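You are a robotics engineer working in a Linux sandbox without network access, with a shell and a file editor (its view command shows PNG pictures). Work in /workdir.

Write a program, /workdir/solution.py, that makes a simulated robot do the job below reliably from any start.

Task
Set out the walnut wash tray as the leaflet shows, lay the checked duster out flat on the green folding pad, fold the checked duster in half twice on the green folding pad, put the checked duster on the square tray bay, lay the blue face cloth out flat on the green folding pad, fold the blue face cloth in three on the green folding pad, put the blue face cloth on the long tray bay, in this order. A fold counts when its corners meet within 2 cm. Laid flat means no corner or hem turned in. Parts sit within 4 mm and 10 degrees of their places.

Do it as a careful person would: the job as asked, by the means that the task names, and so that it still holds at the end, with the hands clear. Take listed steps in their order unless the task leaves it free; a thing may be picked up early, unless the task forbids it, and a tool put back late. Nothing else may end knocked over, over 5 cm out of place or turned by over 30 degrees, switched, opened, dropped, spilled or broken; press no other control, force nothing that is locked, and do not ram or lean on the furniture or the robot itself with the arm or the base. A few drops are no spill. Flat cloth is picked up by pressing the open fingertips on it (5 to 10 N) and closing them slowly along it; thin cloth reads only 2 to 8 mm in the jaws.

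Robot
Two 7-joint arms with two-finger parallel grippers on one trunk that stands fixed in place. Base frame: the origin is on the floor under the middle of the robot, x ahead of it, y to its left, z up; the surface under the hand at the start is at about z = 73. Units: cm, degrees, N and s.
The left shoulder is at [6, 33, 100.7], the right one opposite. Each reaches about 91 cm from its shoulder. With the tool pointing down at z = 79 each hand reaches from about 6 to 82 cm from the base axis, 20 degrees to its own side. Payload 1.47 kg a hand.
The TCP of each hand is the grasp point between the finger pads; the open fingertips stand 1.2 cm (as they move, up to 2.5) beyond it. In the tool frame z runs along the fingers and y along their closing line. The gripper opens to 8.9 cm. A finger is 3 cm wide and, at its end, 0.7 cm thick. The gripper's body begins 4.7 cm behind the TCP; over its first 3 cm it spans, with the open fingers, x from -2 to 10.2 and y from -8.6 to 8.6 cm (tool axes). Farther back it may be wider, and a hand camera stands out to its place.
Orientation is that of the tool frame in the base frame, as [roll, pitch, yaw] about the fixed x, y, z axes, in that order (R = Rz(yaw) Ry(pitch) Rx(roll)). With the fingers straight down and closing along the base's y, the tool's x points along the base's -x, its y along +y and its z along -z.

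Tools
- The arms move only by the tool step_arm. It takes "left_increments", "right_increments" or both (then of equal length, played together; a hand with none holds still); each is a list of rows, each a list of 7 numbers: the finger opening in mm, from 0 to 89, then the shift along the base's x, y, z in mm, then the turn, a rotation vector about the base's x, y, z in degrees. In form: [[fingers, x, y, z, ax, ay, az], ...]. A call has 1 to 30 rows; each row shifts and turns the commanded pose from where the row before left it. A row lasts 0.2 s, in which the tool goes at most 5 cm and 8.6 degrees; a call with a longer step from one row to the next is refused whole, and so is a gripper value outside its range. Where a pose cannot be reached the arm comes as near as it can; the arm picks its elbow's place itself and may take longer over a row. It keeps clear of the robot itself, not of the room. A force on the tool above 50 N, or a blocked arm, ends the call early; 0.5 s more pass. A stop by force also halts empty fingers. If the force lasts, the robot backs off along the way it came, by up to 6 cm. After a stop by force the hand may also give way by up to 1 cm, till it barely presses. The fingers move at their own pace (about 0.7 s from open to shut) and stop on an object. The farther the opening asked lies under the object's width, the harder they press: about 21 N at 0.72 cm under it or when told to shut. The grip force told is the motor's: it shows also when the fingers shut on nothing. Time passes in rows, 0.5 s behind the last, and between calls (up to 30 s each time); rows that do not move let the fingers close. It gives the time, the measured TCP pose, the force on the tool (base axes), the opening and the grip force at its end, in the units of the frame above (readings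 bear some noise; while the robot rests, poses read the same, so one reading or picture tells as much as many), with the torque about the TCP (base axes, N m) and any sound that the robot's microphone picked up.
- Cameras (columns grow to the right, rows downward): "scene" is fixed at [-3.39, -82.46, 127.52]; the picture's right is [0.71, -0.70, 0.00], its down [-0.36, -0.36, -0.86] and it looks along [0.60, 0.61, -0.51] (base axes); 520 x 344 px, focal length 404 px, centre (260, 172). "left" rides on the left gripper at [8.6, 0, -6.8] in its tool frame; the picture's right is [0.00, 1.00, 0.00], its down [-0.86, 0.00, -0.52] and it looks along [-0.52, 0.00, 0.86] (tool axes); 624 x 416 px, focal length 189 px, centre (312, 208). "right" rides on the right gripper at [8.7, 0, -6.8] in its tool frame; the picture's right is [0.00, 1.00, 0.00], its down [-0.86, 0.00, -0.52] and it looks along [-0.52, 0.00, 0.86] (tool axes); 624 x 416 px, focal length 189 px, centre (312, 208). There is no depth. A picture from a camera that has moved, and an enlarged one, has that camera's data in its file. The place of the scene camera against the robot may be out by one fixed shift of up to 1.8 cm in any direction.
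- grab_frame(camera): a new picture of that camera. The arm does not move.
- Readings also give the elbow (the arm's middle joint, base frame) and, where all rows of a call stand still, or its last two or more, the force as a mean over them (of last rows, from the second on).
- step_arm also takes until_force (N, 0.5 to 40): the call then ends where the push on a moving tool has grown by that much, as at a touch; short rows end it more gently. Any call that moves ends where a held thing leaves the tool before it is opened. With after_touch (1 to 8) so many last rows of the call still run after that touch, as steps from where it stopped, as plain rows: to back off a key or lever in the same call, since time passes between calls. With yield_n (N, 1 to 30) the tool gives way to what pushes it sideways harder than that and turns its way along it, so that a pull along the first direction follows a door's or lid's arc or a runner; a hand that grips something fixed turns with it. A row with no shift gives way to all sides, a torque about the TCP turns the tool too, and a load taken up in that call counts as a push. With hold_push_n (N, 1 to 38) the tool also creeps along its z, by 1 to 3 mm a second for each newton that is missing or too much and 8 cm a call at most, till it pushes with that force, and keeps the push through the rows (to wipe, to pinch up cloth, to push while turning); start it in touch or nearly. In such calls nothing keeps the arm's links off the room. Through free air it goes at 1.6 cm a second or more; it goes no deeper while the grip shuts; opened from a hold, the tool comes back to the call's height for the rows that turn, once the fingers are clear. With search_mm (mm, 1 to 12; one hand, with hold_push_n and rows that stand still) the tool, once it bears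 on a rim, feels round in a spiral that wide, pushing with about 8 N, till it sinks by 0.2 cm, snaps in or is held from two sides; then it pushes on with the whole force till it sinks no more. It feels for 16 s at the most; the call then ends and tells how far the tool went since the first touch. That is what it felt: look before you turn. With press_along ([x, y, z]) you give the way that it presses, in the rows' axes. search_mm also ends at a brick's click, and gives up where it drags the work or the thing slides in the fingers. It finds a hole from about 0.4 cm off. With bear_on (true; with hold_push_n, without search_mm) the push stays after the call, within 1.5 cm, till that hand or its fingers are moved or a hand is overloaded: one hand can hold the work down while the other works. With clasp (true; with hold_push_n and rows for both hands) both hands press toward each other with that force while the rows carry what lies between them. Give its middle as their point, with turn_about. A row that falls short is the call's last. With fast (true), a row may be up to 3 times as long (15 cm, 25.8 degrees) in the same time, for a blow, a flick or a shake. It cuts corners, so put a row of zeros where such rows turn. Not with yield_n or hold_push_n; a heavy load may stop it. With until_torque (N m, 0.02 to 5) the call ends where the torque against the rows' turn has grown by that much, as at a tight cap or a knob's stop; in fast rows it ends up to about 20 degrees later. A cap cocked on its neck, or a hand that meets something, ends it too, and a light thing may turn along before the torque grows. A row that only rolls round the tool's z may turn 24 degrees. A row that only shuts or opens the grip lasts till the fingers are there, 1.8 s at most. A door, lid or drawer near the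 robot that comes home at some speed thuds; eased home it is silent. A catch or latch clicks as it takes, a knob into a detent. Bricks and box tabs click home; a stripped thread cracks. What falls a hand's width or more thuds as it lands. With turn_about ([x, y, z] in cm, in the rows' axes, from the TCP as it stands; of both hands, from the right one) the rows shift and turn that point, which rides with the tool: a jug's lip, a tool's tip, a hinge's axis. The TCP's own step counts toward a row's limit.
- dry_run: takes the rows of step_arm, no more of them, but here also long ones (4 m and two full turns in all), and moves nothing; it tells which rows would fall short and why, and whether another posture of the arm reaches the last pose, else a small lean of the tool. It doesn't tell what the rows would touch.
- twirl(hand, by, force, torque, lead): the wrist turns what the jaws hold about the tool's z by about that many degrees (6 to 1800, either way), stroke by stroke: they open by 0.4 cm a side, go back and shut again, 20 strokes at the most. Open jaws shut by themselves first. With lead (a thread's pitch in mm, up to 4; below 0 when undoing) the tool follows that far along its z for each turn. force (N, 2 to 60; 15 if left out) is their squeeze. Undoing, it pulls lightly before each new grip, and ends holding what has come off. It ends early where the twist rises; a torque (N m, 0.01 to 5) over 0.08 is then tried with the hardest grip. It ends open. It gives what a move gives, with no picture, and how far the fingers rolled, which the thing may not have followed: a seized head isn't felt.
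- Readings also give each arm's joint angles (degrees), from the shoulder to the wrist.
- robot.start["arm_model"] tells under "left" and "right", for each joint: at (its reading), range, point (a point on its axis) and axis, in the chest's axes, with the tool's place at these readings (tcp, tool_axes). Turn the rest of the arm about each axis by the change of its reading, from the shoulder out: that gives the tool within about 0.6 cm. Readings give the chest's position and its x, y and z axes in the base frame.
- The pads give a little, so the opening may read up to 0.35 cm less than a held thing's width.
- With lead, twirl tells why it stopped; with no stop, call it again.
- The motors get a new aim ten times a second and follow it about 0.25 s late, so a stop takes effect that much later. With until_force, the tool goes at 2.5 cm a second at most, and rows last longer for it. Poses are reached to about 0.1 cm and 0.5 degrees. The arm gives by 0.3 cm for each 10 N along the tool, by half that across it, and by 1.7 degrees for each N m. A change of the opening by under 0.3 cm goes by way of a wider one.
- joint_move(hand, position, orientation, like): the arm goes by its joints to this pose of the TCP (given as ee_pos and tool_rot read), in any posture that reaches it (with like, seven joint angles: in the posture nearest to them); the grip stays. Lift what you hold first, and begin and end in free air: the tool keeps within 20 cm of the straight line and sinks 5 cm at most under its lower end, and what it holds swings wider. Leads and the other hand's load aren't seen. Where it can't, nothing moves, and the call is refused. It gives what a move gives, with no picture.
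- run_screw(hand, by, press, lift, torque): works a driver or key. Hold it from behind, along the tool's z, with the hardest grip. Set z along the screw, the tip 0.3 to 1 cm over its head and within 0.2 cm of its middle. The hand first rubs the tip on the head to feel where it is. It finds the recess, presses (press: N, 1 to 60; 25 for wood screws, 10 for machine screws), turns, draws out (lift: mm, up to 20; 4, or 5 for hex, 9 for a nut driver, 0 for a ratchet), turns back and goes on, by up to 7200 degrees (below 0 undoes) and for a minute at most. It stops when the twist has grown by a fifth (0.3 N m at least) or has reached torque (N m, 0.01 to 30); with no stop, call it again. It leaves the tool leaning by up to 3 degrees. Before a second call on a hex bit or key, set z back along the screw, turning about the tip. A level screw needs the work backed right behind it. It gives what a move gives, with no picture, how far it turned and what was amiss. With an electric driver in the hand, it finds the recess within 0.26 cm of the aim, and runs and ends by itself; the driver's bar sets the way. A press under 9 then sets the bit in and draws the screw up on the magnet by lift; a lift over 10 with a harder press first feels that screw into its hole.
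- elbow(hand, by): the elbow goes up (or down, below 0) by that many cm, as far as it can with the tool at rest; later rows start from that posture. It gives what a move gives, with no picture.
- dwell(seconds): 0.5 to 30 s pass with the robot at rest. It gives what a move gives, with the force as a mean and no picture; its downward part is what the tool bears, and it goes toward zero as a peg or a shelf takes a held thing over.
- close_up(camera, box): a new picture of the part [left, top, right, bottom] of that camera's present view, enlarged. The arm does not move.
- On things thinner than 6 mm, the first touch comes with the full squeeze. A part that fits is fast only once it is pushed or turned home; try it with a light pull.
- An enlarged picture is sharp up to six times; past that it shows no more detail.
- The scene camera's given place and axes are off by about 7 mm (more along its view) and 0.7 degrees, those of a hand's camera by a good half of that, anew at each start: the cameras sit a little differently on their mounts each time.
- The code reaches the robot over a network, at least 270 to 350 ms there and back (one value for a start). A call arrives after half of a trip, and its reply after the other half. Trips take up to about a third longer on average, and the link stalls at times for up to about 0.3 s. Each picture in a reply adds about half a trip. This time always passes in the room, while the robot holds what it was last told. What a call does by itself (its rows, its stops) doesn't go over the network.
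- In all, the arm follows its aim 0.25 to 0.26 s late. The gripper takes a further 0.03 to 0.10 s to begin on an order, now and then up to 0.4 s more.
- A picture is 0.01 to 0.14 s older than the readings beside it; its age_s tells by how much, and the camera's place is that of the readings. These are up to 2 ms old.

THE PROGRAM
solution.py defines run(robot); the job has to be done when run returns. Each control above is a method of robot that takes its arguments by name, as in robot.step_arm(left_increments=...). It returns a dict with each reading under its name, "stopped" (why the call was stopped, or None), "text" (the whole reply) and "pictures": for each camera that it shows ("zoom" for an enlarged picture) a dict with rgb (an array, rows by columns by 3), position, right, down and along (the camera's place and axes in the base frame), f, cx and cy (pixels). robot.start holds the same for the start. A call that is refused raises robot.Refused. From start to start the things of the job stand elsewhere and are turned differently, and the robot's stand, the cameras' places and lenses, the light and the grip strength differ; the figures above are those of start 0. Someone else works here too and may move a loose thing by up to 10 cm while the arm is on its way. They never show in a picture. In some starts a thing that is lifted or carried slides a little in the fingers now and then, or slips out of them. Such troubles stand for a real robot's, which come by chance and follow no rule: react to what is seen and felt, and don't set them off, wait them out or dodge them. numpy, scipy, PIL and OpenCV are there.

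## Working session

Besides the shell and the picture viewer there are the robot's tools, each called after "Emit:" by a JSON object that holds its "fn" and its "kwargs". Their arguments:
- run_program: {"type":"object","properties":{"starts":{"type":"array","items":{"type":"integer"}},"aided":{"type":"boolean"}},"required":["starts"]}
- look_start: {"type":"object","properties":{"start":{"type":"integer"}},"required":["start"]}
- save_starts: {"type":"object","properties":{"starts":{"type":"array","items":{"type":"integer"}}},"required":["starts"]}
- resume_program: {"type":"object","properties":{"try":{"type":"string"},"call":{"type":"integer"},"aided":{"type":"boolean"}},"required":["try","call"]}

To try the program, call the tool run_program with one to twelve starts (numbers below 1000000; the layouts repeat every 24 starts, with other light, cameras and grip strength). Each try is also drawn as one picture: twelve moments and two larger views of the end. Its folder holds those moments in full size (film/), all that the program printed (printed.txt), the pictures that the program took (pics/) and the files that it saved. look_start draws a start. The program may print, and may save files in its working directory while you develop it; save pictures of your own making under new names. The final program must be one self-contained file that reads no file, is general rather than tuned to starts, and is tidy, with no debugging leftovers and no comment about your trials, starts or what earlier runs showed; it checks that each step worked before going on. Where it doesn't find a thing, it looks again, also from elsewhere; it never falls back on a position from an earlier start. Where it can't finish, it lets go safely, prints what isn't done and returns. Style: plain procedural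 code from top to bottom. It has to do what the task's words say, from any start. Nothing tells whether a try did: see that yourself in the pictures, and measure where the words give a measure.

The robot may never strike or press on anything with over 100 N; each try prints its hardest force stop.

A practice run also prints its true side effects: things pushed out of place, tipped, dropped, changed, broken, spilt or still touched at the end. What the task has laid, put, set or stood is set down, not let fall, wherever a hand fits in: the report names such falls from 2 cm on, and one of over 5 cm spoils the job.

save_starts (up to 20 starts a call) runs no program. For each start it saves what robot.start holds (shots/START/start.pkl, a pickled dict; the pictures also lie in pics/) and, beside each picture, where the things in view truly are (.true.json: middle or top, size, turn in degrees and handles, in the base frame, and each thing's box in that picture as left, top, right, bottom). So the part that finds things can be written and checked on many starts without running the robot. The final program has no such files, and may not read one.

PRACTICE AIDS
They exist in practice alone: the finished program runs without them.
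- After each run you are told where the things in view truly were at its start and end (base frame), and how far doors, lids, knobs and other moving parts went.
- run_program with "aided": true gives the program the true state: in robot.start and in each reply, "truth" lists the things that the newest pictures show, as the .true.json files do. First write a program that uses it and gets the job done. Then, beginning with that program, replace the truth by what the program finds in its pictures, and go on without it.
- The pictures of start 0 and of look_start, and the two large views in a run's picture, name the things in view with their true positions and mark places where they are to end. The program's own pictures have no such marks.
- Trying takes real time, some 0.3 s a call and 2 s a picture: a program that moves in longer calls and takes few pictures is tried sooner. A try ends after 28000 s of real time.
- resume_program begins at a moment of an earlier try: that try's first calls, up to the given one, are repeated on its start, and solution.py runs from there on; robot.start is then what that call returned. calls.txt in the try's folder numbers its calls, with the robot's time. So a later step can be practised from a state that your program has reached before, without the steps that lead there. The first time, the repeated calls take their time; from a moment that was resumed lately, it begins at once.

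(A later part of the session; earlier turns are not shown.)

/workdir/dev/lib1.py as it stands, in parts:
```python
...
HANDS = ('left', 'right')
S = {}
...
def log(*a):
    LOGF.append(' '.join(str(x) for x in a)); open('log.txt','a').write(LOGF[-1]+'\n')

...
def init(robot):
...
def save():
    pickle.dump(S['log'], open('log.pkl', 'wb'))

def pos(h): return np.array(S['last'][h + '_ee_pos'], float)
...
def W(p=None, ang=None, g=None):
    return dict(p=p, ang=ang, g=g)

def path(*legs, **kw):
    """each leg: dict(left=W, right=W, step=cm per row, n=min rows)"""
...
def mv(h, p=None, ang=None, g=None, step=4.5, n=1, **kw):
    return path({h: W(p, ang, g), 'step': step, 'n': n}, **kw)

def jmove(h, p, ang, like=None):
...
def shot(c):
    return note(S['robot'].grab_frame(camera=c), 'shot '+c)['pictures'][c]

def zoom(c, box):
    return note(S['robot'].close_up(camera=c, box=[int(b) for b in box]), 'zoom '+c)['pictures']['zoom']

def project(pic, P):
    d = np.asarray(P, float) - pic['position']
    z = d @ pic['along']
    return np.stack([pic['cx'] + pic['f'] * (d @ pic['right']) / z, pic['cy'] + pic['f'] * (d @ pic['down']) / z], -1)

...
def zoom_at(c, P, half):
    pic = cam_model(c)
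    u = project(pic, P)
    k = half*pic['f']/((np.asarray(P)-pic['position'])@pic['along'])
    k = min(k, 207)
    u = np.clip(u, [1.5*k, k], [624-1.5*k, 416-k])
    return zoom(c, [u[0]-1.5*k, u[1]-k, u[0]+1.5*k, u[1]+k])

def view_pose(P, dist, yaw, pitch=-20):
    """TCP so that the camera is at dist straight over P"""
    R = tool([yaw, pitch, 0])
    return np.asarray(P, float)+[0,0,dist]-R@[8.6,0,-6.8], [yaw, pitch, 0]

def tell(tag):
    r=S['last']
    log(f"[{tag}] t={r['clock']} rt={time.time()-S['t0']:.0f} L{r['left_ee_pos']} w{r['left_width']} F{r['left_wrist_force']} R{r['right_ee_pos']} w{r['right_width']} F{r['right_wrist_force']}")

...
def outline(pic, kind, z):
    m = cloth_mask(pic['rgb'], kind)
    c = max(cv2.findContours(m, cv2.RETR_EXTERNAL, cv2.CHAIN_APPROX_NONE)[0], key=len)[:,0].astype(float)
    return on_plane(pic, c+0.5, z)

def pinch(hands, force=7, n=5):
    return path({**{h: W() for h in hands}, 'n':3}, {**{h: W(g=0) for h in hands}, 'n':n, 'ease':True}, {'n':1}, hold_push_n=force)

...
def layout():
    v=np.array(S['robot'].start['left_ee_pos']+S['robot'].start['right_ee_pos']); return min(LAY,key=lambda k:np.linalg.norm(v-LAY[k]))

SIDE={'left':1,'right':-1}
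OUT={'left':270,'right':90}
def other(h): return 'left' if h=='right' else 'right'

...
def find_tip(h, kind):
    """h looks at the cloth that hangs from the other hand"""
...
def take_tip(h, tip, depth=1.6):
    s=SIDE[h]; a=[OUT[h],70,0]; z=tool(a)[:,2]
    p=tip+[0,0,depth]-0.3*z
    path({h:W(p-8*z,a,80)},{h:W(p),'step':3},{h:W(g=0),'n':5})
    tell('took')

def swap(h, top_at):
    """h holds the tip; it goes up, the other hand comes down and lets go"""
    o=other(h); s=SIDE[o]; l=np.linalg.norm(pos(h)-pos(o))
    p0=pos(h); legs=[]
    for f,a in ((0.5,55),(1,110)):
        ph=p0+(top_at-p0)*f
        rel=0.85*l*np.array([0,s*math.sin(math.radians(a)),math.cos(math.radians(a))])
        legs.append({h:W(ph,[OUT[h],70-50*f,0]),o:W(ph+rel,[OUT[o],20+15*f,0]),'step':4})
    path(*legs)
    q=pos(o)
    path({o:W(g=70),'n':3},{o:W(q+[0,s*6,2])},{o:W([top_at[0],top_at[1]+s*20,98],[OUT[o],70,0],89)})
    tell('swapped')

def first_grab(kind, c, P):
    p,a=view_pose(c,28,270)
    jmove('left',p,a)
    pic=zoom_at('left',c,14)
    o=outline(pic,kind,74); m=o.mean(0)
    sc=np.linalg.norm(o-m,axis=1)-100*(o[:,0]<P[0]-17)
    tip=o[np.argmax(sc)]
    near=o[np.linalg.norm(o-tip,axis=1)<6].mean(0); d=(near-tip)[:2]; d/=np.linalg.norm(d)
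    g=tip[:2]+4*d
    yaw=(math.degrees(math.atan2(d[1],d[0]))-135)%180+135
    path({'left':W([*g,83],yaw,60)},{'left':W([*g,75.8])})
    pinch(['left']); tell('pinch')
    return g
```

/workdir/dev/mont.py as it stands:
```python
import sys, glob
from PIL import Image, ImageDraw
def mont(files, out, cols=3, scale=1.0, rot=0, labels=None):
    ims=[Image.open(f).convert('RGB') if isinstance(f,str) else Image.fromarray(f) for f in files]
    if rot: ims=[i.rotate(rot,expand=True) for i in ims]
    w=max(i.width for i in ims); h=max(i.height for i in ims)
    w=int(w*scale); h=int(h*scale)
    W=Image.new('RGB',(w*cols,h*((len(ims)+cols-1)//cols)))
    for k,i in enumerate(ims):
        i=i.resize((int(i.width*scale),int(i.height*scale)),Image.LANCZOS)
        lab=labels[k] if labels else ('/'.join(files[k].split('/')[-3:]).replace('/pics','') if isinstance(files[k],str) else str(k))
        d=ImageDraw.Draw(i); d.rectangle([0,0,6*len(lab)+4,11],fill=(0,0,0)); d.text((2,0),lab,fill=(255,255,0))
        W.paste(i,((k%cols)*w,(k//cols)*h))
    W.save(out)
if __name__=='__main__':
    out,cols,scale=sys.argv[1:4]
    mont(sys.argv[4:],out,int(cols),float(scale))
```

```bash
cd /workdir; for d in runs/007*; do echo $d; cut -c1-150 $d/log.txt | sed -E 's/ (L|R|F)\[[^]]*\]//g'; done
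```

```text
runs/007_start0
[jr] t=4.6 rt=4 w8.87 w8.88
[pinch] t=18.6 rt=35 w1.04 w8.88
short left 2.8 4.1 [ 47.5 -11.5 126. ] [270.  20.   0.] [39.2, 36.5, -0.1, 21.5, 16.3, 110.4, 132.6]
[up] t=22.7 rt=57 w1.06 w8.88
tip [41.8 -3.2 98. ] guess [42.9 -9.5 98. ] len 27.3
[took] t=31.4 rt=93 w1.06 w0.2
[swapped] t=37.6 rt=123 w8.88 w0.2
tip [45.9 -7.6 91.4] guess [ 46.2 -11.6  92. ] len 35.0
[took] t=45.9 rt=152 w0.23 w0.2
short left 1.2 1.6 [ 47.5 -11.5 126. ] [270.  20.   0.] [38.8, 36.0, 4.3, 22.8, 13.7, 105.9, 137.6]
[swapped] t=52.1 rt=179 w0.23 w8.86
tip [ 44.2 -17.   92.2] guess [ 43.1 -11.2  92. ] len 33.2
[took] t=60.8 rt=209 w0.23 w0.22
[swapped] t=67.0 rt=234 w8.89 w0.22
tip [46.1 -7.3 95.1] guess [ 47.2 -11.2  96. ] len 31.3
[took] t=75.6 rt=269 w0.17 w0.22
short left 1.3 2.1 [ 47.5 -11.5 126. ] [270.  20.   0.] [42.7, 36.5, -11.9, 22.5, 26.3, 106.6, 135.0]
[swapped] t=81.5 rt=295 w0.17 w8.88
views from call 39
short left 0.1 21.7 [ 47.4 -11.3 124.7] [270.   0.   0.] [42.1, 34.1, -6.8, 26.7, 21.6, 104.5, 135.0]
short left 0.1 31.4 [ 47.3 -11.3 124.6] [240.   0.   0.] [41.1, 35.1, -4.1, 24.9, 19.8, 105.4, 135.8]
short left 0.2 33.2 [ 47.3 -11.2 124.6] [210.   0.   0.] [41.3, 35.8, -4.5, 23.6, 19.7, 106.1, 135.3]
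short left 0.2 33.5 [ 47.2 -11.2 124.5] [180.   0.   0.] [41.2, 33.6, -3.2, 27.5, 18.6, 104.5, 134.6]
short left 0.3 32.9 [ 47.  -11.2 124.5] [150.   0.   0.] [41.2, 34.2, -3.1, 26.7, 18.4, 105.1, 133.7]
short left 0.2 30.8 [ 47.  -11.1 124.2] [120.   0.   0.] [40.4, 37.1, -2.0, 21.3, 18.3, 108.0, 131.3]
short left 0.2 8.0 [ 46.9 -11.  124.2] [270.  20.   0.] [40.3, 36.7, -1.7, 22.3, 18.2, 107.9, 128.6]
tip [ 44.9 -15.9  93.6] guess [ 44.4 -11.   91.8] len 30.9
[took] t=101.6 rt=372 w0.17 w0.21
[diag] t=104.1 rt=384 w0.17 w0.21
[end] t=113.0 rt=414 w8.87 w3.98
runs/007_start1
[jr] t=2.7 rt=2 w8.87 w8.89
[pinch] t=15.7 rt=41 w0.75 w8.89
[up] t=19.8 rt=70 w0.67 w8.89
tip [ 47.6   6.7 116.3] guess [ 47.6  -1.6 112.2] len 12.4
short right 2.2 2.6 [ 47.6   6.5 118.1] [90. 70.  0.] [-9.2, -6.2, 30.3, 112.9, 81.3, 64.8, 78.3]
[took] t=29.7 rt=140 w0.67 w0.78
short left 2.1 3.6 [ 47.5   5.1 123.6] [270.  35.   0.] [32.3, -4.8, -12.3, 86.0, 34.4, 84.3, 109.4]
short right 1.9 3.6 [ 47.5  -1.5 126. ] [90. 20.  0.] [0.8, 17.0, 43.4, 56.1, 1.9, 101.1, 132.7]
short left 1.7 1.8 [47.5 18.5 98. ] [270.  70.   0.] [19.8, 4.9, -29.7, 131.0, 69.1, 83.8, 44.1]
[swapped] t=37.2 rt=215 w8.87 w0.35
tip [ 45.3  10.2 106.2] guess [ 47.    0.4 109.7] len 21.9
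[took] t=46.3 rt=250 w0.2 w0.35
[swapped] t=51.8 rt=276 w0.2 w8.9
tip [ 44.1  -5.5 105. ] guess [ 45.7  -1.4 106.8] len 21.7
[took] t=65.1 rt=326 w0.2 w0.85
[swapped] t=70.8 rt=355 w8.91 w0.85
tip [52.6  0.2 99.7] guess [ 52.8  -1.6 102.2] len 26.9
[took] t=79.4 rt=386 w0.18 w0.85
[swapped] t=85.1 rt=410 w0.18 w8.9
views from call 39
short left 0.1 12.4 [ 47.5  -1.4 126.1] [270.   0.   0.] [36.1, 32.8, -7.2, 20.6, 16.8, 119.3, 129.2]
short left 0.1 31.2 [ 47.5  -1.4 126.1] [240.   0.   0.] [36.7, 32.1, -7.4, 22.1, 15.9, 118.8, 129.0]
short left 0.1 32.9 [ 47.5  -1.4 126. ] [210.   0.   0.] [35.9, 34.3, -6.5, 18.0, 16.0, 120.7, 128.6]
short left 0.2 30.9 [ 47.4  -1.3 125.9] [180.   0.   0.] [36.1, 33.2, -6.3, 20.1, 15.3, 120.3, 125.4]
short left 0.2 30.6 [ 47.3  -1.2 125.8] [150.   0.   0.] [36.1, 32.4, -5.6, 21.8, 14.7, 119.9, 121.9]
short left 0.1 28.7 [ 47.2  -1.2 125.6] [120.   0.   0.] [36.0, 32.0, -4.9, 22.5, 13.9, 119.8, 116.6]
short left 0.2 18.1 [ 47.1  -1.1 125.5] [270.  20.   0.] [35.3, 30.7, -2.7, 25.1, 12.6, 118.8, 113.9]
tip [41.9 -6.5 98.4] guess [39.8 -0.9 98. ] len 28.1
[took] t=106.0 rt=488 w0.18 w0.19
[diag] t=108.8 rt=502 w0.16 w0.19
[end] t=118.0 rt=535 w8.85 w4.01
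runs/007_start2
[jr] t=3.5 rt=3 w8.87 w8.88
[pinch] t=13.3 rt=32 w0.95 w8.88
[up] t=17.3 rt=60 w0.43 w8.88
tip [ 34.8  11.5 101.7] guess [ 34.8   8.4 102.5] len 24.3
[took] t=30.6 rt=129 w0.43 w0.26
[swapped] t=36.8 rt=168 w8.88 w0.26
tip [41.5 14.9 99.6] guess [ 38.1   8.3 103.9] len 27.4
[took] t=45.9 rt=205 w1.3 w0.26
[swapped] t=52.2 rt=233 w1.3 w8.83
tip [41.1  6.1 91.8] guess [41.3  8.6 92.5] len 34.5
[took] t=61.2 rt=264 w1.3 w0.22
[swapped] t=68.0 rt=294 w8.84 w0.22
tip [33.1 14.1 96.8] guess [32.6  8.6 98.1] len 30.2
[took] t=82.5 rt=347 w0.23 w0.22
[swapped] t=88.3 rt=374 w0.23 w8.87
views from call 39
tip [41.1  1.7 95.4] guess [41.8  8.4 94.2] len 31.6
[took] t=117.8 rt=478 w0.23 w0.22
[diag] t=120.3 rt=489 w0.23 w0.22
[end] t=130.1 rt=517 w8.88 w4.05
runs/007_start3
[jr] t=3.0 rt=3 w8.87 w8.83
[pinch] t=16.3 rt=36 w1.07 w8.83
[up] t=20.7 rt=68 w0.45 w8.83
tip [ 38.4 -11.7 107.8] guess [ 37.2  -6.5 110.1] len 19.0
[took] t=34.1 rt=146 w0.45 w0.24
[swapped] t=39.8 rt=179 w8.88 w0.24
tip [45.7 -0.3 99.4] guess [ 46.1  -6.3 101.6] len 27.5
[took] t=49.2 rt=214 w0.19 w0.24
[swapped] t=55.1 rt=240 w0.19 w8.89
tip [ 44.8 -12.7 100.3] guess [ 45.3  -6.4 102.9] len 26.8
[took] t=64.3 rt=277 w0.19 w0.23
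[swapped] t=69.8 rt=295 w8.89 w0.23
tip [44.  -0.  99.6] guess [ 45.1  -6.2 102.3] len 27.4
[took] t=82.5 rt=341 w0.22 w0.23
[swapped] t=88.5 rt=366 w0.22 w8.88
views from call 39
short left 0.1 10.0 [ 42.3  -6.3 126.1] [270.   0.   0.] [41.8, 29.7, 4.5, 25.9, 5.5, 117.3, 138.4]
short left 0.1 30.8 [ 42.2  -6.3 126. ] [240.   0.   0.] [42.3, 32.1, 4.7, 21.5, 4.6, 119.6, 138.1]
short left 0.1 33.0 [ 42.2  -6.2 125.9] [210.   0.   0.] [42.2, 32.5, 4.8, 21.1, 4.6, 119.9, 137.1]
short left 0.2 30.9 [ 42.2  -6.2 125.8] [180.   0.   0.] [42.5, 33.9, 5.0, 18.4, 4.3, 121.3, 134.3]
short left 0.2 28.5 [ 42.1  -6.2 125.7] [150.   0.   0.] [42.2, 32.5, 5.8, 21.1, 3.6, 120.6, 128.8]
short left 0.2 25.5 [ 42.   -6.  125.6] [120.   0.   0.] [41.9, 32.3, 6.9, 21.7, 2.9, 120.8, 120.4]
short left 0.4 32.0 [ 41.9  -5.9 125.4] [270.  20.   0.] [41.4, 32.9, 8.4, 20.9, 2.2, 121.9, 109.7]
tip [ 41.  -12.2  97.2] guess [40.6 -5.8 96.8] len 28.7
[took] t=113.8 rt=461 w0.22 w0.25
[diag] t=116.7 rt=476 w0.22 w0.25
[end] t=125.8 rt=504 w8.86 w3.94
runs/007_start4
[jr] t=4.7 rt=4 w8.91 w8.86
[pinch] t=19.4 rt=37 w1.35 w8.86
[up] t=23.2 rt=59 w0.32 w8.86
tip [37.5  0.3 98.6] guess [37.1 -1.3 98.1] len 27.6
[took] t=36.6 rt=117 w0.32 w0.22
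[swapped] t=43.0 rt=150 w8.83 w0.2
tip [38.6  2.1 95. ] guess [38.  -1.7 95.8] len 31.6
[took] t=52.6 rt=188 w0.18 w0.2
[swapped] t=58.6 rt=218 w0.18 w8.88
tip [38.8 -8.3 96. ] guess [38.4 -1.4 97.6] len 30.9
[took] t=67.6 rt=253 w0.18 w0.19
[swapped] t=73.6 rt=280 w8.87 w0.19
tip [47.6  8.  95.6] guess [51.4 -1.5 98.2] len 32.5
[took] t=86.5 rt=321 w0.28 w0.19
[swapped] t=92.7 rt=346 w0.28 w8.87
views from call 39
short left 0.1 28.5 [ 42.4  -1.5 126. ] [240.   0.   0.] [39.7, 29.5, 8.8, 23.9, -3.4, 125.0, 133.7]
short left 0.3 22.4 [ 42.3  -1.5 125.9] [210.   0.   0.] [40.0, 31.4, 9.9, 20.5, -4.9, 127.1, 122.2]
short left 0.2 5.6 [ 42.2  -1.3 125.8] [180.   0.   0.] [39.2, 30.1, 11.9, 23.3, -6.3, 126.2, 94.1]
short left 0.0 113.5 [ 42.1  -1.2 125.4] [270.  20.   0.] [39.9, 32.2, 13.1, 19.6, -8.4, 128.4, 23.4]
tip [38.4  1.4 91.7] guess [38.7 -1.1 91.6] len 34.1
[took] t=121.1 rt=449 w0.28 w0.21
[diag] t=123.8 rt=461 w0.28 w0.21
[end] t=133.2 rt=493 w8.87 w3.97
runs/007_start5
[jr] t=2.5 rt=3 w8.87 w8.89
[pinch] t=22.2 rt=43 w0.43 w8.89
[up] t=26.8 rt=65 w0.4 w8.89
tip [ 33.7  -5.8 102.4] guess [ 35.2  -1.6 103.6] len 23.7
[took] t=36.5 rt=109 w0.4 w0.28
[swapped] t=42.2 rt=136 w8.88 w0.28
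tip [ 42.3   2.6 101. ] guess [ 42.8  -1.6 102.4] len 25.7
[took] t=52.4 rt=176 w0.22 w0.28
[swapped] t=58.2 rt=206 w0.22 w8.87
tip [ 40.3   2.9 100.3] guess [40.5 -1.4 99.3] len 26.3
[took] t=71.4 rt=259 w0.22 w0.29
[swapped] t=77.2 rt=288 w8.89 w0.29
tip [ 36.7   0.7 100.9] guess [ 36.6  -1.6 101.7] len 25.2
[took] t=86.3 rt=327 w0.27 w0.29
[swapped] t=92.8 rt=361 w0.27 w8.86
views from call 39
short left 0.3 111.5 [ 37.4  -1.6 126. ] [270.  20.   0.] [37.0, 29.0, 27.6, 24.8, -13.2, 132.3, 32.7]
tip [29.1  1.9 98.9] guess [30.1 -1.4 98.9] len 28.4
[took] t=119.9 rt=467 w0.27 w0.21
[diag] t=122.6 rt=481 w0.27 w0.21
[end] t=132.1 rt=514 w8.89 w4.02
runs/007_start6
[jr] t=4.9 rt=4 w8.87 w8.89
[pinch] t=23.2 rt=54 w0.83 w8.89
[up] t=28.2 rt=90 w0.67 w8.89
tip [ 34.6 -15.2 105.6] guess [ 33.2  -6.4 109.7] len 22.3
[took] t=41.8 rt=163 w0.67 w0.22
[swapped] t=48.2 rt=198 w8.89 w0.22
tip [37.3  1.7 95. ] guess [36.8 -6.3 96.4] len 32.5
[took] t=58.0 rt=231 w0.22 w0.22
[swapped] t=64.2 rt=255 w0.22 w8.92
tip [ 41.8 -16.1 100. ] guess [ 43.9  -6.7 104.8] len 28.6
[took] t=75.9 rt=300 w0.22 w0.29
[swapped] t=82.3 rt=326 w8.89 w0.29
tip [33.5 -0.5 95.9] guess [31.5 -6.7 97.5] len 30.9
[took] t=92.2 rt=363 w0.23 w0.29
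[swapped] t=98.2 rt=392 w0.23 w8.89
views from call 39
short left 0.1 3.0 [ 37.4  -6.4 126.1] [270.   0.   0.] [52.1, 31.5, -6.8, 20.2, 7.0, 126.2, 140.7]
short left 0.1 28.9 [ 37.4  -6.4 126. ] [240.   0.   0.] [52.6, 30.5, -6.8, 22.0, 6.1, 125.6, 139.3]
short left 0.2 25.7 [ 37.3  -6.3 126. ] [210.   0.   0.] [52.1, 31.7, -5.8, 19.9, 5.7, 127.0, 131.2]
short left 0.2 8.4 [ 37.2  -6.2 125.7] [180.   0.   0.] [51.1, 29.2, -1.3, 24.7, 2.2, 125.1, 106.1]
short left 0.0 34.1 [ 37.3  -6.  125.5] [120.   0.   0.] [50.0, 30.5, 3.1, 22.6, -1.3, 126.4, 72.9]
short left 0.3 90.3 [ 37.2  -6.  125.5] [270.  20.   0.] [49.3, 31.1, 5.1, 21.6, -2.0, 127.2, 53.7]
tip [35.9 -6.1 91.8] guess [35.9 -5.9 91.6] len 33.5
[took] t=122.0 rt=481 w0.23 w0.21
[diag] t=125.5 rt=499 w0.23 w0.21
[end] t=135.6 rt=538 w8.89 w4.0
runs/007_start7
[jr] t=2.7 rt=3 w8.89 w8.88
[pinch] t=16.2 rt=36 w1.23 w8.88
[up] t=20.5 rt=60 w0.53 w8.88
tip [ 44.2   2.6 101.2] guess [ 44.2   3.7 101.4] len 24.2
[took] t=29.7 rt=102 w0.53 w0.16
[swapped] t=35.7 rt=138 w8.9 w0.16
tip [ 38.1   7.  103.5] guess [ 37.8   3.4 104.6] len 23.2
[took] t=48.7 rt=201 w0.29 w0.16
[swapped] t=54.3 rt=232 w0.29 w8.89
tip [ 44.4   3.5 105.6] guess [ 43.6   3.2 105.3] len 20.7
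[took] t=67.4 rt=303 w0.29 w0.32
[swapped] t=73.0 rt=344 w8.87 w0.29
tip [ 36.5   7.7 108.3] guess [ 35.4   3.6 111.6] len 19.0
[took] t=82.2 rt=394 w0.0 w0.29
[swapped] t=87.8 rt=420 w0.0 w8.88
views from call 39
short left 0.3 118.3 [ 42.6   3.4 126. ] [270.  20.   0.] [30.3, 32.4, 33.3, 19.0, -20.9, 134.8, 17.6]
Traceback (most recent call last):
  File "solution.py", line 253, in run
    tip=find_tip(h,kind); take_tip(h,tip)
  File "solution.py", line 192, in find_tip
    tip=triangulate(pics,[lowest_px(p,kind) for p in pics])
  File "solution.py", line 169, in triangulate
    d=rays(p,u); d=d/np.linalg.norm(d); M=np.eye(3)-np.outer(d,d); A+=M; b+=M@p['position']
  File "solution.py", line 113, in rays
    return pic['along'] + ((uv[..., :1]-pic['cx'])*pic['right'] + (uv[..., 1:]-pic['cy'])*pic['down'])/pic['f']
                            ~~^^^^^^^^^
IndexError: too many indices for array: array is 0-dimensional, but 1 were indexed
```

```bash
cd /workdir; python3 dev/mont.py dev/m.png 4 0.7 $(for s in 0 1 2 3 4 5 6; do ls runs/007_start$s/pics/*scene.png | tail -1; ls runs/007_start$s/pics/*zoom.png | tail -1; done); python3 -c "
import sys,glob; sys.path.insert(0,'dev')
from mont import mont
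from PIL import Image
import numpy as np
fs=[]
for s in (2,4,5,6):
    fs+=[np.array(Image.open(f).convert('RGB'))[::-1,::-1][:,160:464] for f in sorted(glob.glob(f'runs/007_start{s}/pics/*zoom.png'))[1:7]]
mont(fs,'dev/m2.png',6,0.85)"
```

```text
(no output)
```

View /workdir/dev/m.png

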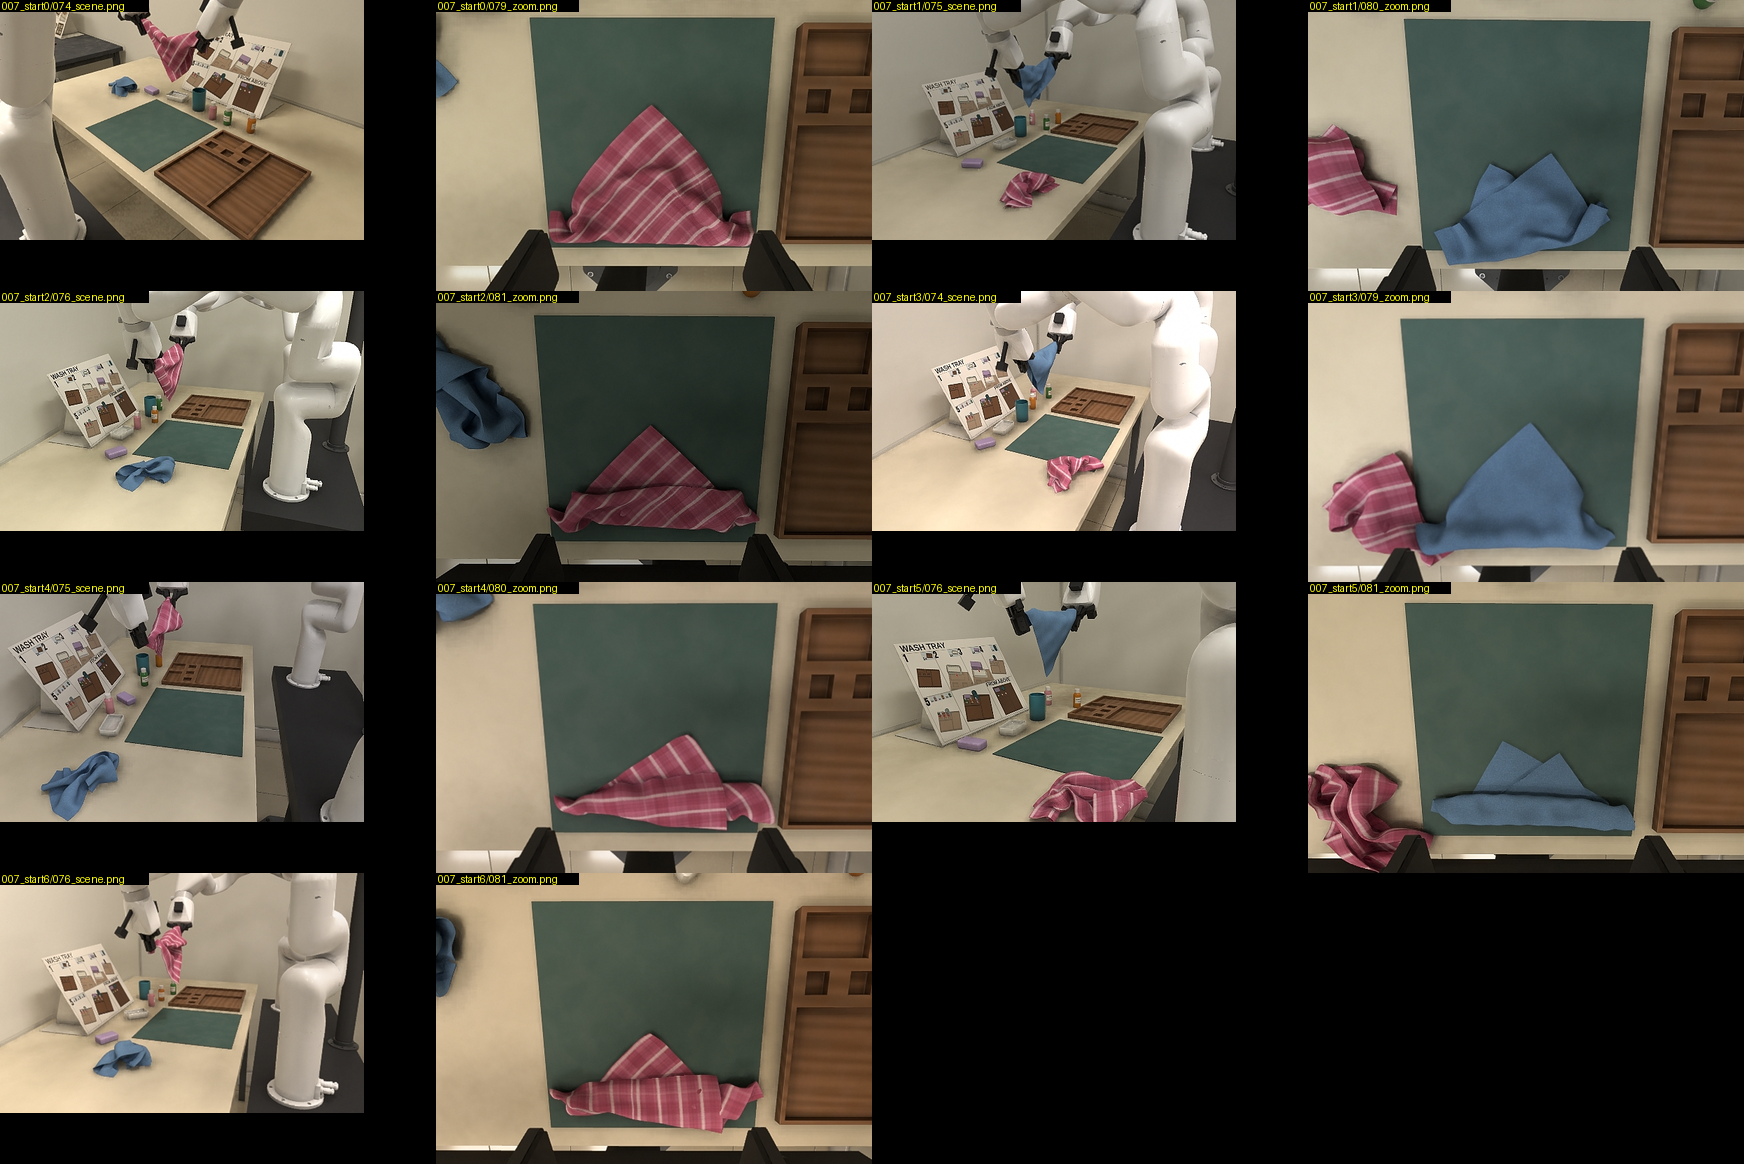

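View /workdir/dev/m2.png

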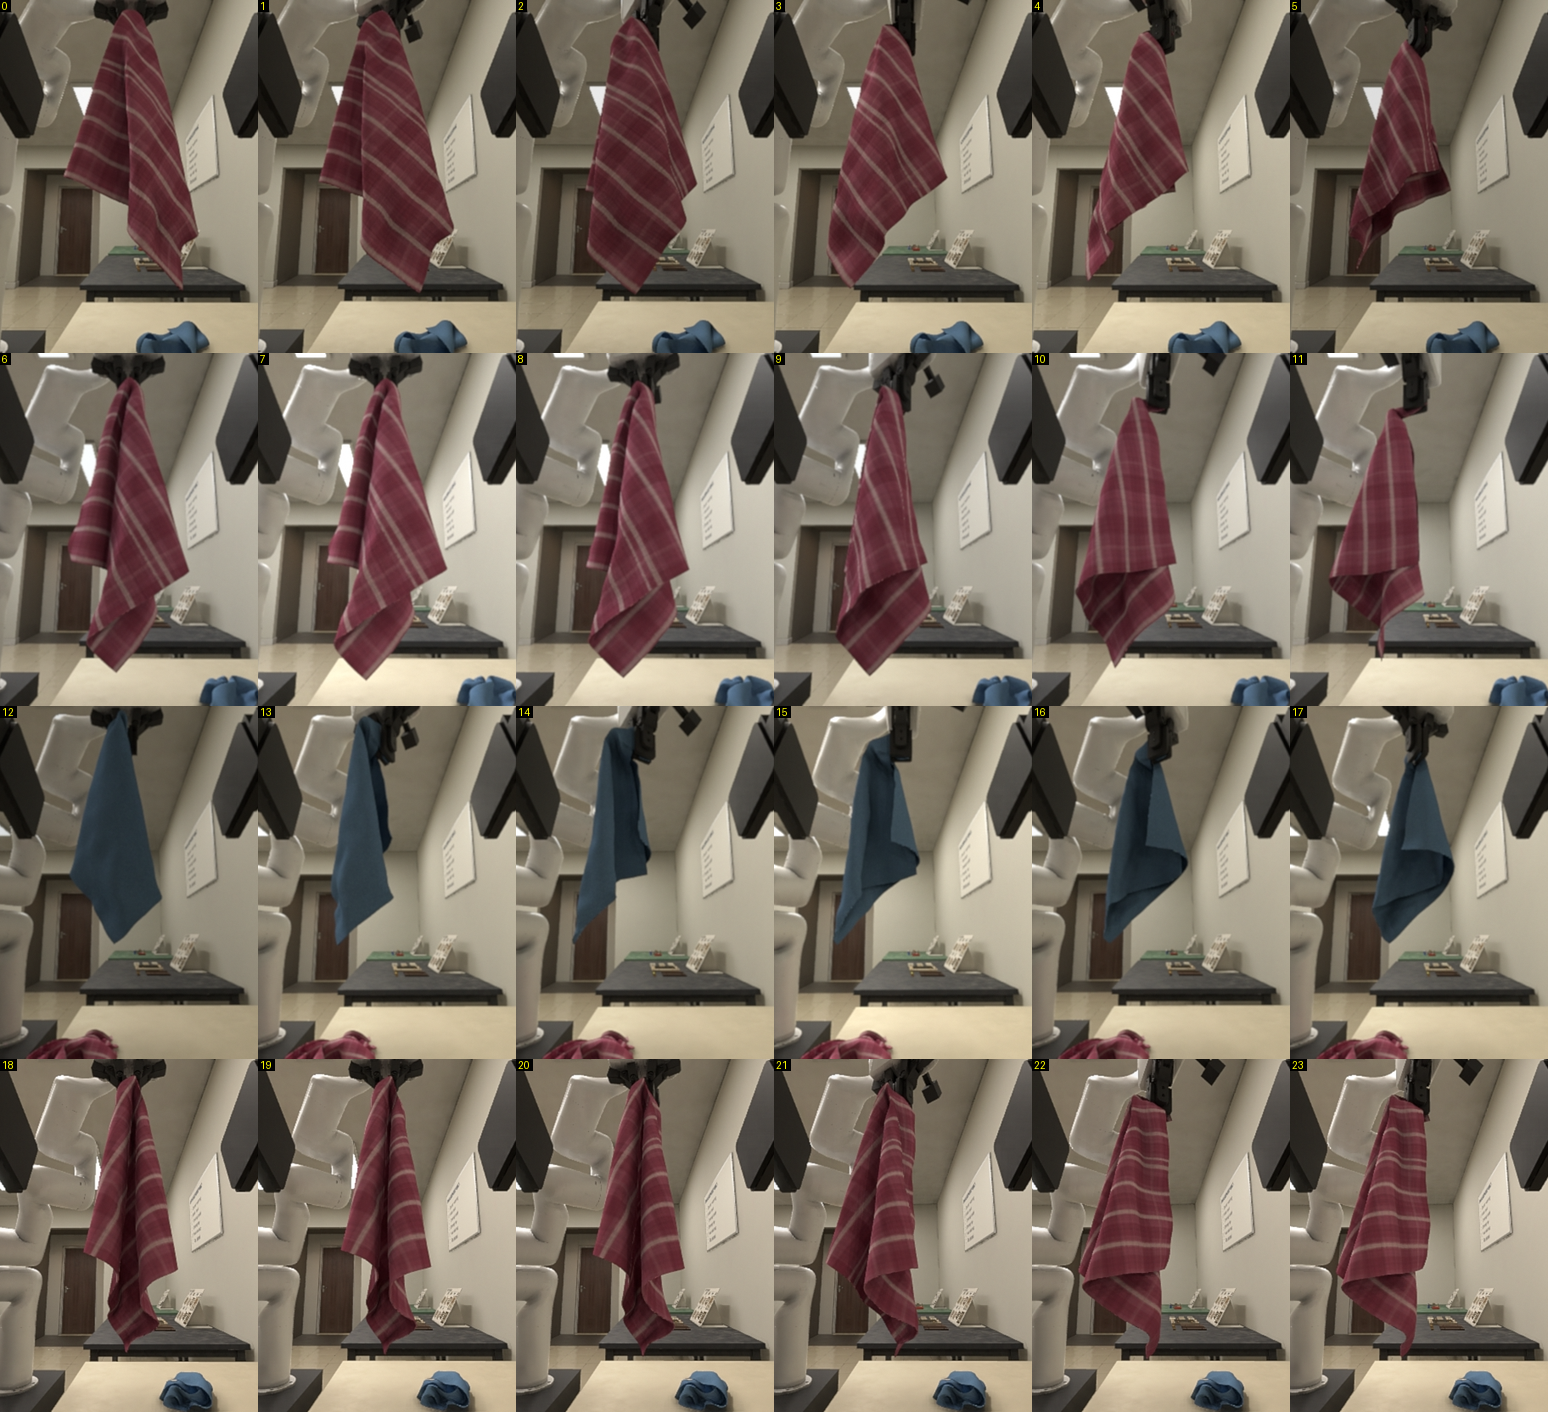

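```bash
cd /workdir; cat >> dev/lib1.py <<'E'

def ortho(pic, centre, half, z, res=0.1):
    """top-down image: rows run along -x, columns along -y"""
    n=int(round(2*half/res)); t=half-(np.arange(n)+0.5)*res
    X,Y=np.meshgrid(centre[0]+t,centre[1]+t,indexing='ij')
    uv=(project(pic,np.stack([X,Y,np.full_like(X,z)],-1))-0.5).astype(np.float32)
    return cv2.remap(pic['rgb'],uv[...,0],uv[...,1],cv2.INTER_LINEAR)

def resample(c, ds):
    c=np.vstack([c,c[:1]]); s=np.r_[0,np.cumsum(np.linalg.norm(np.diff(c,axis=0),axis=1))]
    t=np.arange(0,s[-1],ds)
    return np.stack([np.interp(t,s,c[:,i]) for i in range(2)],1)

def cross(a,b): return a[...,0]*b[...,1]-a[...,1]*b[...,0]
def unit(v): return v/np.linalg.norm(v)

def contour(pic, kind, z):
    from scipy.ndimage import gaussian_filter1d
    c=gaussian_filter1d(outline(pic,kind,z)[:,:2],1.0,axis=0,mode='wrap')
    if cross(c,np.roll(c,-1,0)).sum()<0: c=c[::-1]
    return resample(c,0.1)

def corners(c, reach=35):
    """convex corners of an anticlockwise outline sampled every mm"""
    n=len(c); out=[]
    a=np.roll(c,15,0)-c; b=np.roll(c,-15,0)-c
    turn=np.degrees(np.arctan2(cross(-a,b),(-a*b).sum(1)))
    for i in range(n):
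        if turn[i]<45 or turn[i]<turn[(i+np.arange(-15,16))%n].max(): continue
        L=[]
        for s in (-1,1):
            q=c[(i+s*np.arange(5,reach))%n]; m=q.mean(0); u,sv,vt=np.linalg.svd(q-m); d=vt[0]*np.sign(vt[0]@(m-c[i]))
            L.append((m,d,sv[1]/len(q)**.5))
        (m0,d0,r0),(m1,d1,r1)=L
        if abs(cross(d0,d1))<0.3: continue
        p=m0+d0*cross(m1-m0,d1)/cross(d0,d1)
        out.append(dict(i=i,p=p,d0=d0,d1=d1,angle=math.degrees(math.acos(d0@d1)),rough=max(r0,r1),gap=np.linalg.norm(p-c[i])))
    return out

def look_down(h, kind, C, half=20, dist=38):
    pic=zoom_at(h,C,half)
    c=contour(pic,kind,73.5); K=corners(c)
    log('area',round(cross(c,np.roll(c,-1,0)).sum()/2),'corners',[(k['p'].round(1).tolist(),round(k['angle']),round(float(k['rough']),2),round(float(k['gap']),2)) for k in K])
    return c,K

def yaw_for(h, closing, prefer):
    y=math.degrees(math.atan2(closing[1],closing[0]))+90
    return prefer+(y-prefer+90)%180-90
E
cat > dev/t5.py <<'E'
def calib_views(P):
    jmove('left',[38,40,102],270)
    for h in ('right','left'):
        s=SIDE[h]
        for k,(dx,dy,d,yaw,pitch) in enumerate(((0,3,36,OUT[h],-15),(8,0,25,180,5),(0,-3,32,360-OUT[h],-30))):
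            p,a=view_pose(P+[dx,dy*s,0],d,yaw,pitch)
            if k==0 and h=='right': jmove(h,p,a)
            else: mv(h,p,a)
            shot(h)
        if h=='right':
            mv(h,*view_pose(P+[8,-36,0],32,180,-20)); shot(h); zoom_at(h,P+[0,-36,1],18); zoom_at(h,P+[9,-30,1],8)
            mv(h,*view_pose(P+[22,-25,0],30,180,-25)); shot(h); zoom_at(h,P+[24,-25,1],12)
            mv(h,[P[0]-3,P[1]-24,102],[90,70,0])
        else:
            mv(h,*view_pose(P+[22,10,0],30,180,-25)); shot(h); zoom_at(h,P+[24,10,1],12)

def lay(P, span, drop, sign, x_end, pitch=0, extra=4):
    """both hands hold the cloth; it is laid by leading along sign*x"""
    def at(x,z): return {h:W([x,P[1]+SIDE[h]*span/2,z],[OUT[h],pitch,0]) for h in HANDS}
    x0=x_end-sign*(drop+extra)
    path(at(x0,73.3+drop+5),{**at(x0+sign*extra,73.3+drop),'step':2.5},{**at(x_end-sign*2,77.5),'step':3},{**at(x_end,76.3),'step':2})

def run(robot):
    init(robot)
    kind = 'duster' if layout()%2==0 else 'blue'
    L = 26 if kind=='duster' else 22
    name = 'checked duster' if kind=='duster' else 'blue face cloth'
    P=np.array(S['truth']['green folding pad']['top'])
    c=np.array(S['truth'][name]['centre'])
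    T=np.array([min(P[0]-3,42),P[1],122.])
    calib_views(P); tell('calib')
    try:
        g=first_grab(kind,c,P)
        path({'left':W([*g,100])},{'left':W(T,[270,35,0])}); tell('up')
        h='right'
        for k in range(4):
            tip=find_tip(h,kind)
            l=np.linalg.norm(tip-pos(other(h)))
            take_tip(h,tip)
            if k>=1 and l>1.15*L: break
            if k==3: break
            swap(h,T)
            h=other(h)
        o=other(h); s=SIDE[h]
        l=np.linalg.norm(pos(h)-pos(o))+1
        M=np.array([P[0]+10,P[1],100])
        path({h:W(M+[-6,s*l*0.33,5-l*0.3],[OUT[h],50,0]),o:W(M+[-6,-s*l*0.33,5+l*0.3],[OUT[o],30,0])},{h:W(M+[0,s*l/2,0],[OUT[h],20,0]),o:W(M-[0,s*l/2,0],[OUT[o],20,0])}); tell('diag')
        lay(P,l,0.7*L,-1,P[0]-12,20)
        # the right hand lets go and looks
        path({'right':W(g=40),'n':3},{'right':W(pos('right')+[0,-3,8])},{'right':W(*view_pose(P+[0,-6,0],32,90,-15),89)})
        c,K=look_down('right',kind,P)
        k=max(K,key=lambda k:k['p'][0]-0.2*abs(k['angle']-90))
        A=pos('left')[:2]; e=k['d0'] if k['d0'][1]>k['d1'][1] else k['d1']; f=k['d1'] if e is k['d0'] else k['d0']
        g=k['p']+2.0*e+2.7*f
        yaw=yaw_for('right',f,90)
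        path({'right':W([*g,81],yaw,45)},{'right':W([*g,75.7])}); pinch(['right']); tell('apex'); shot('right')
        d=np.linalg.norm(pos('left')-pos('right')); log('span',d)
        m=(pos('left')+pos('right'))/2
        path({x:W(pos(x)+[0,0,10]) for x in HANDS},{x:W([P[0]+5,P[1]+SIDE[x]*d/2,106],OUT[x]) for x in HANDS})
        path({**{x:W(pos(x)+[0,SIDE[x]*2.5,0]) for x in HANDS},'n':8},until_force=2.5); tell('taut')
        d=np.linalg.norm(pos('left')-pos('right'))-0.7; log('span',d)
        shot('scene')
        lay(P,d,L,-1,P[0]-L/2+2,0,3)
        path({**{x:W(g=45) for x in HANDS},'n':4,'ease':True},{x:W(pos(x)+[0,0,8]) for x in HANDS},{'left':W(*view_pose(P,38,180),89),'right':W(P+[0,-30,22])})
        c,K=look_down('left',kind,P); tell('pass1')
        K=sorted(K,key=lambda k:-k['p'][0]+0.2*abs(k['angle']-90))[:2]; K=sorted(K,key=lambda k:-k['p'][1])
        e=unit(K[0]['p']-K[1]['p']); n=np.array([e[1],-e[0]]); d=np.linalg.norm(K[0]['p']-K[1]['p']); log('hem',d)
        if abs(d-L)<4:
            G={x:k['p']-2.7*n-SIDE[x]*1.8*e for x,k in zip(HANDS,K)}
            path({x:W([*G[x],83],yaw_for(x,n,OUT[x]),45) for x in HANDS},{x:W([*G[x],75.7]) for x in HANDS}); pinch(HANDS); tell('two'); shot('left')
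            d-=3.6
            path({x:W([P[0],P[1]+SIDE[x]*d/2,105],OUT[x]) for x in HANDS}); tell('two up')
            lay(P,d,L-3,1,P[0]+L/2-2.7,0,5)
            path({**{x:W(g=45) for x in HANDS},'n':4,'ease':True},{x:W(pos(x)+[0,0,8]) for x in HANDS},{'left':W(*view_pose(P,38,180),89),'right':W(P+[0,-30,22])})
            c,K=look_down('left',kind,P); tell('pass2')
    except Exception as e:
        import traceback; log(traceback.format_exc()[-300:])
    save()
E
sed -i 's/    jmove(.left.,p,a)\n    pic=zoom_at/XX/' dev/lib1.py; python3 - <<'E'
s=open('/workdir/dev/lib1.py').read()
s=s.replace("    jmove('left',p,a)\n    pic=zoom_at('left',c,14)","    mv('left',p,a)\n    pic=zoom_at('left',c,14)").replace("view_pose(c,28,270)","view_pose(c,28,180)")
s=s.replace("[OUT[h],70-50*f,0]","[OUT[h],70-35*f,0]").replace("[OUT[o],20+15*f,0]","[OUT[o],35,0]")
open('/workdir/dev/lib1.py','w').write(s)
E
cat dev/lib1.py dev/t5.py > solution.py
```

```text
(no output)
```

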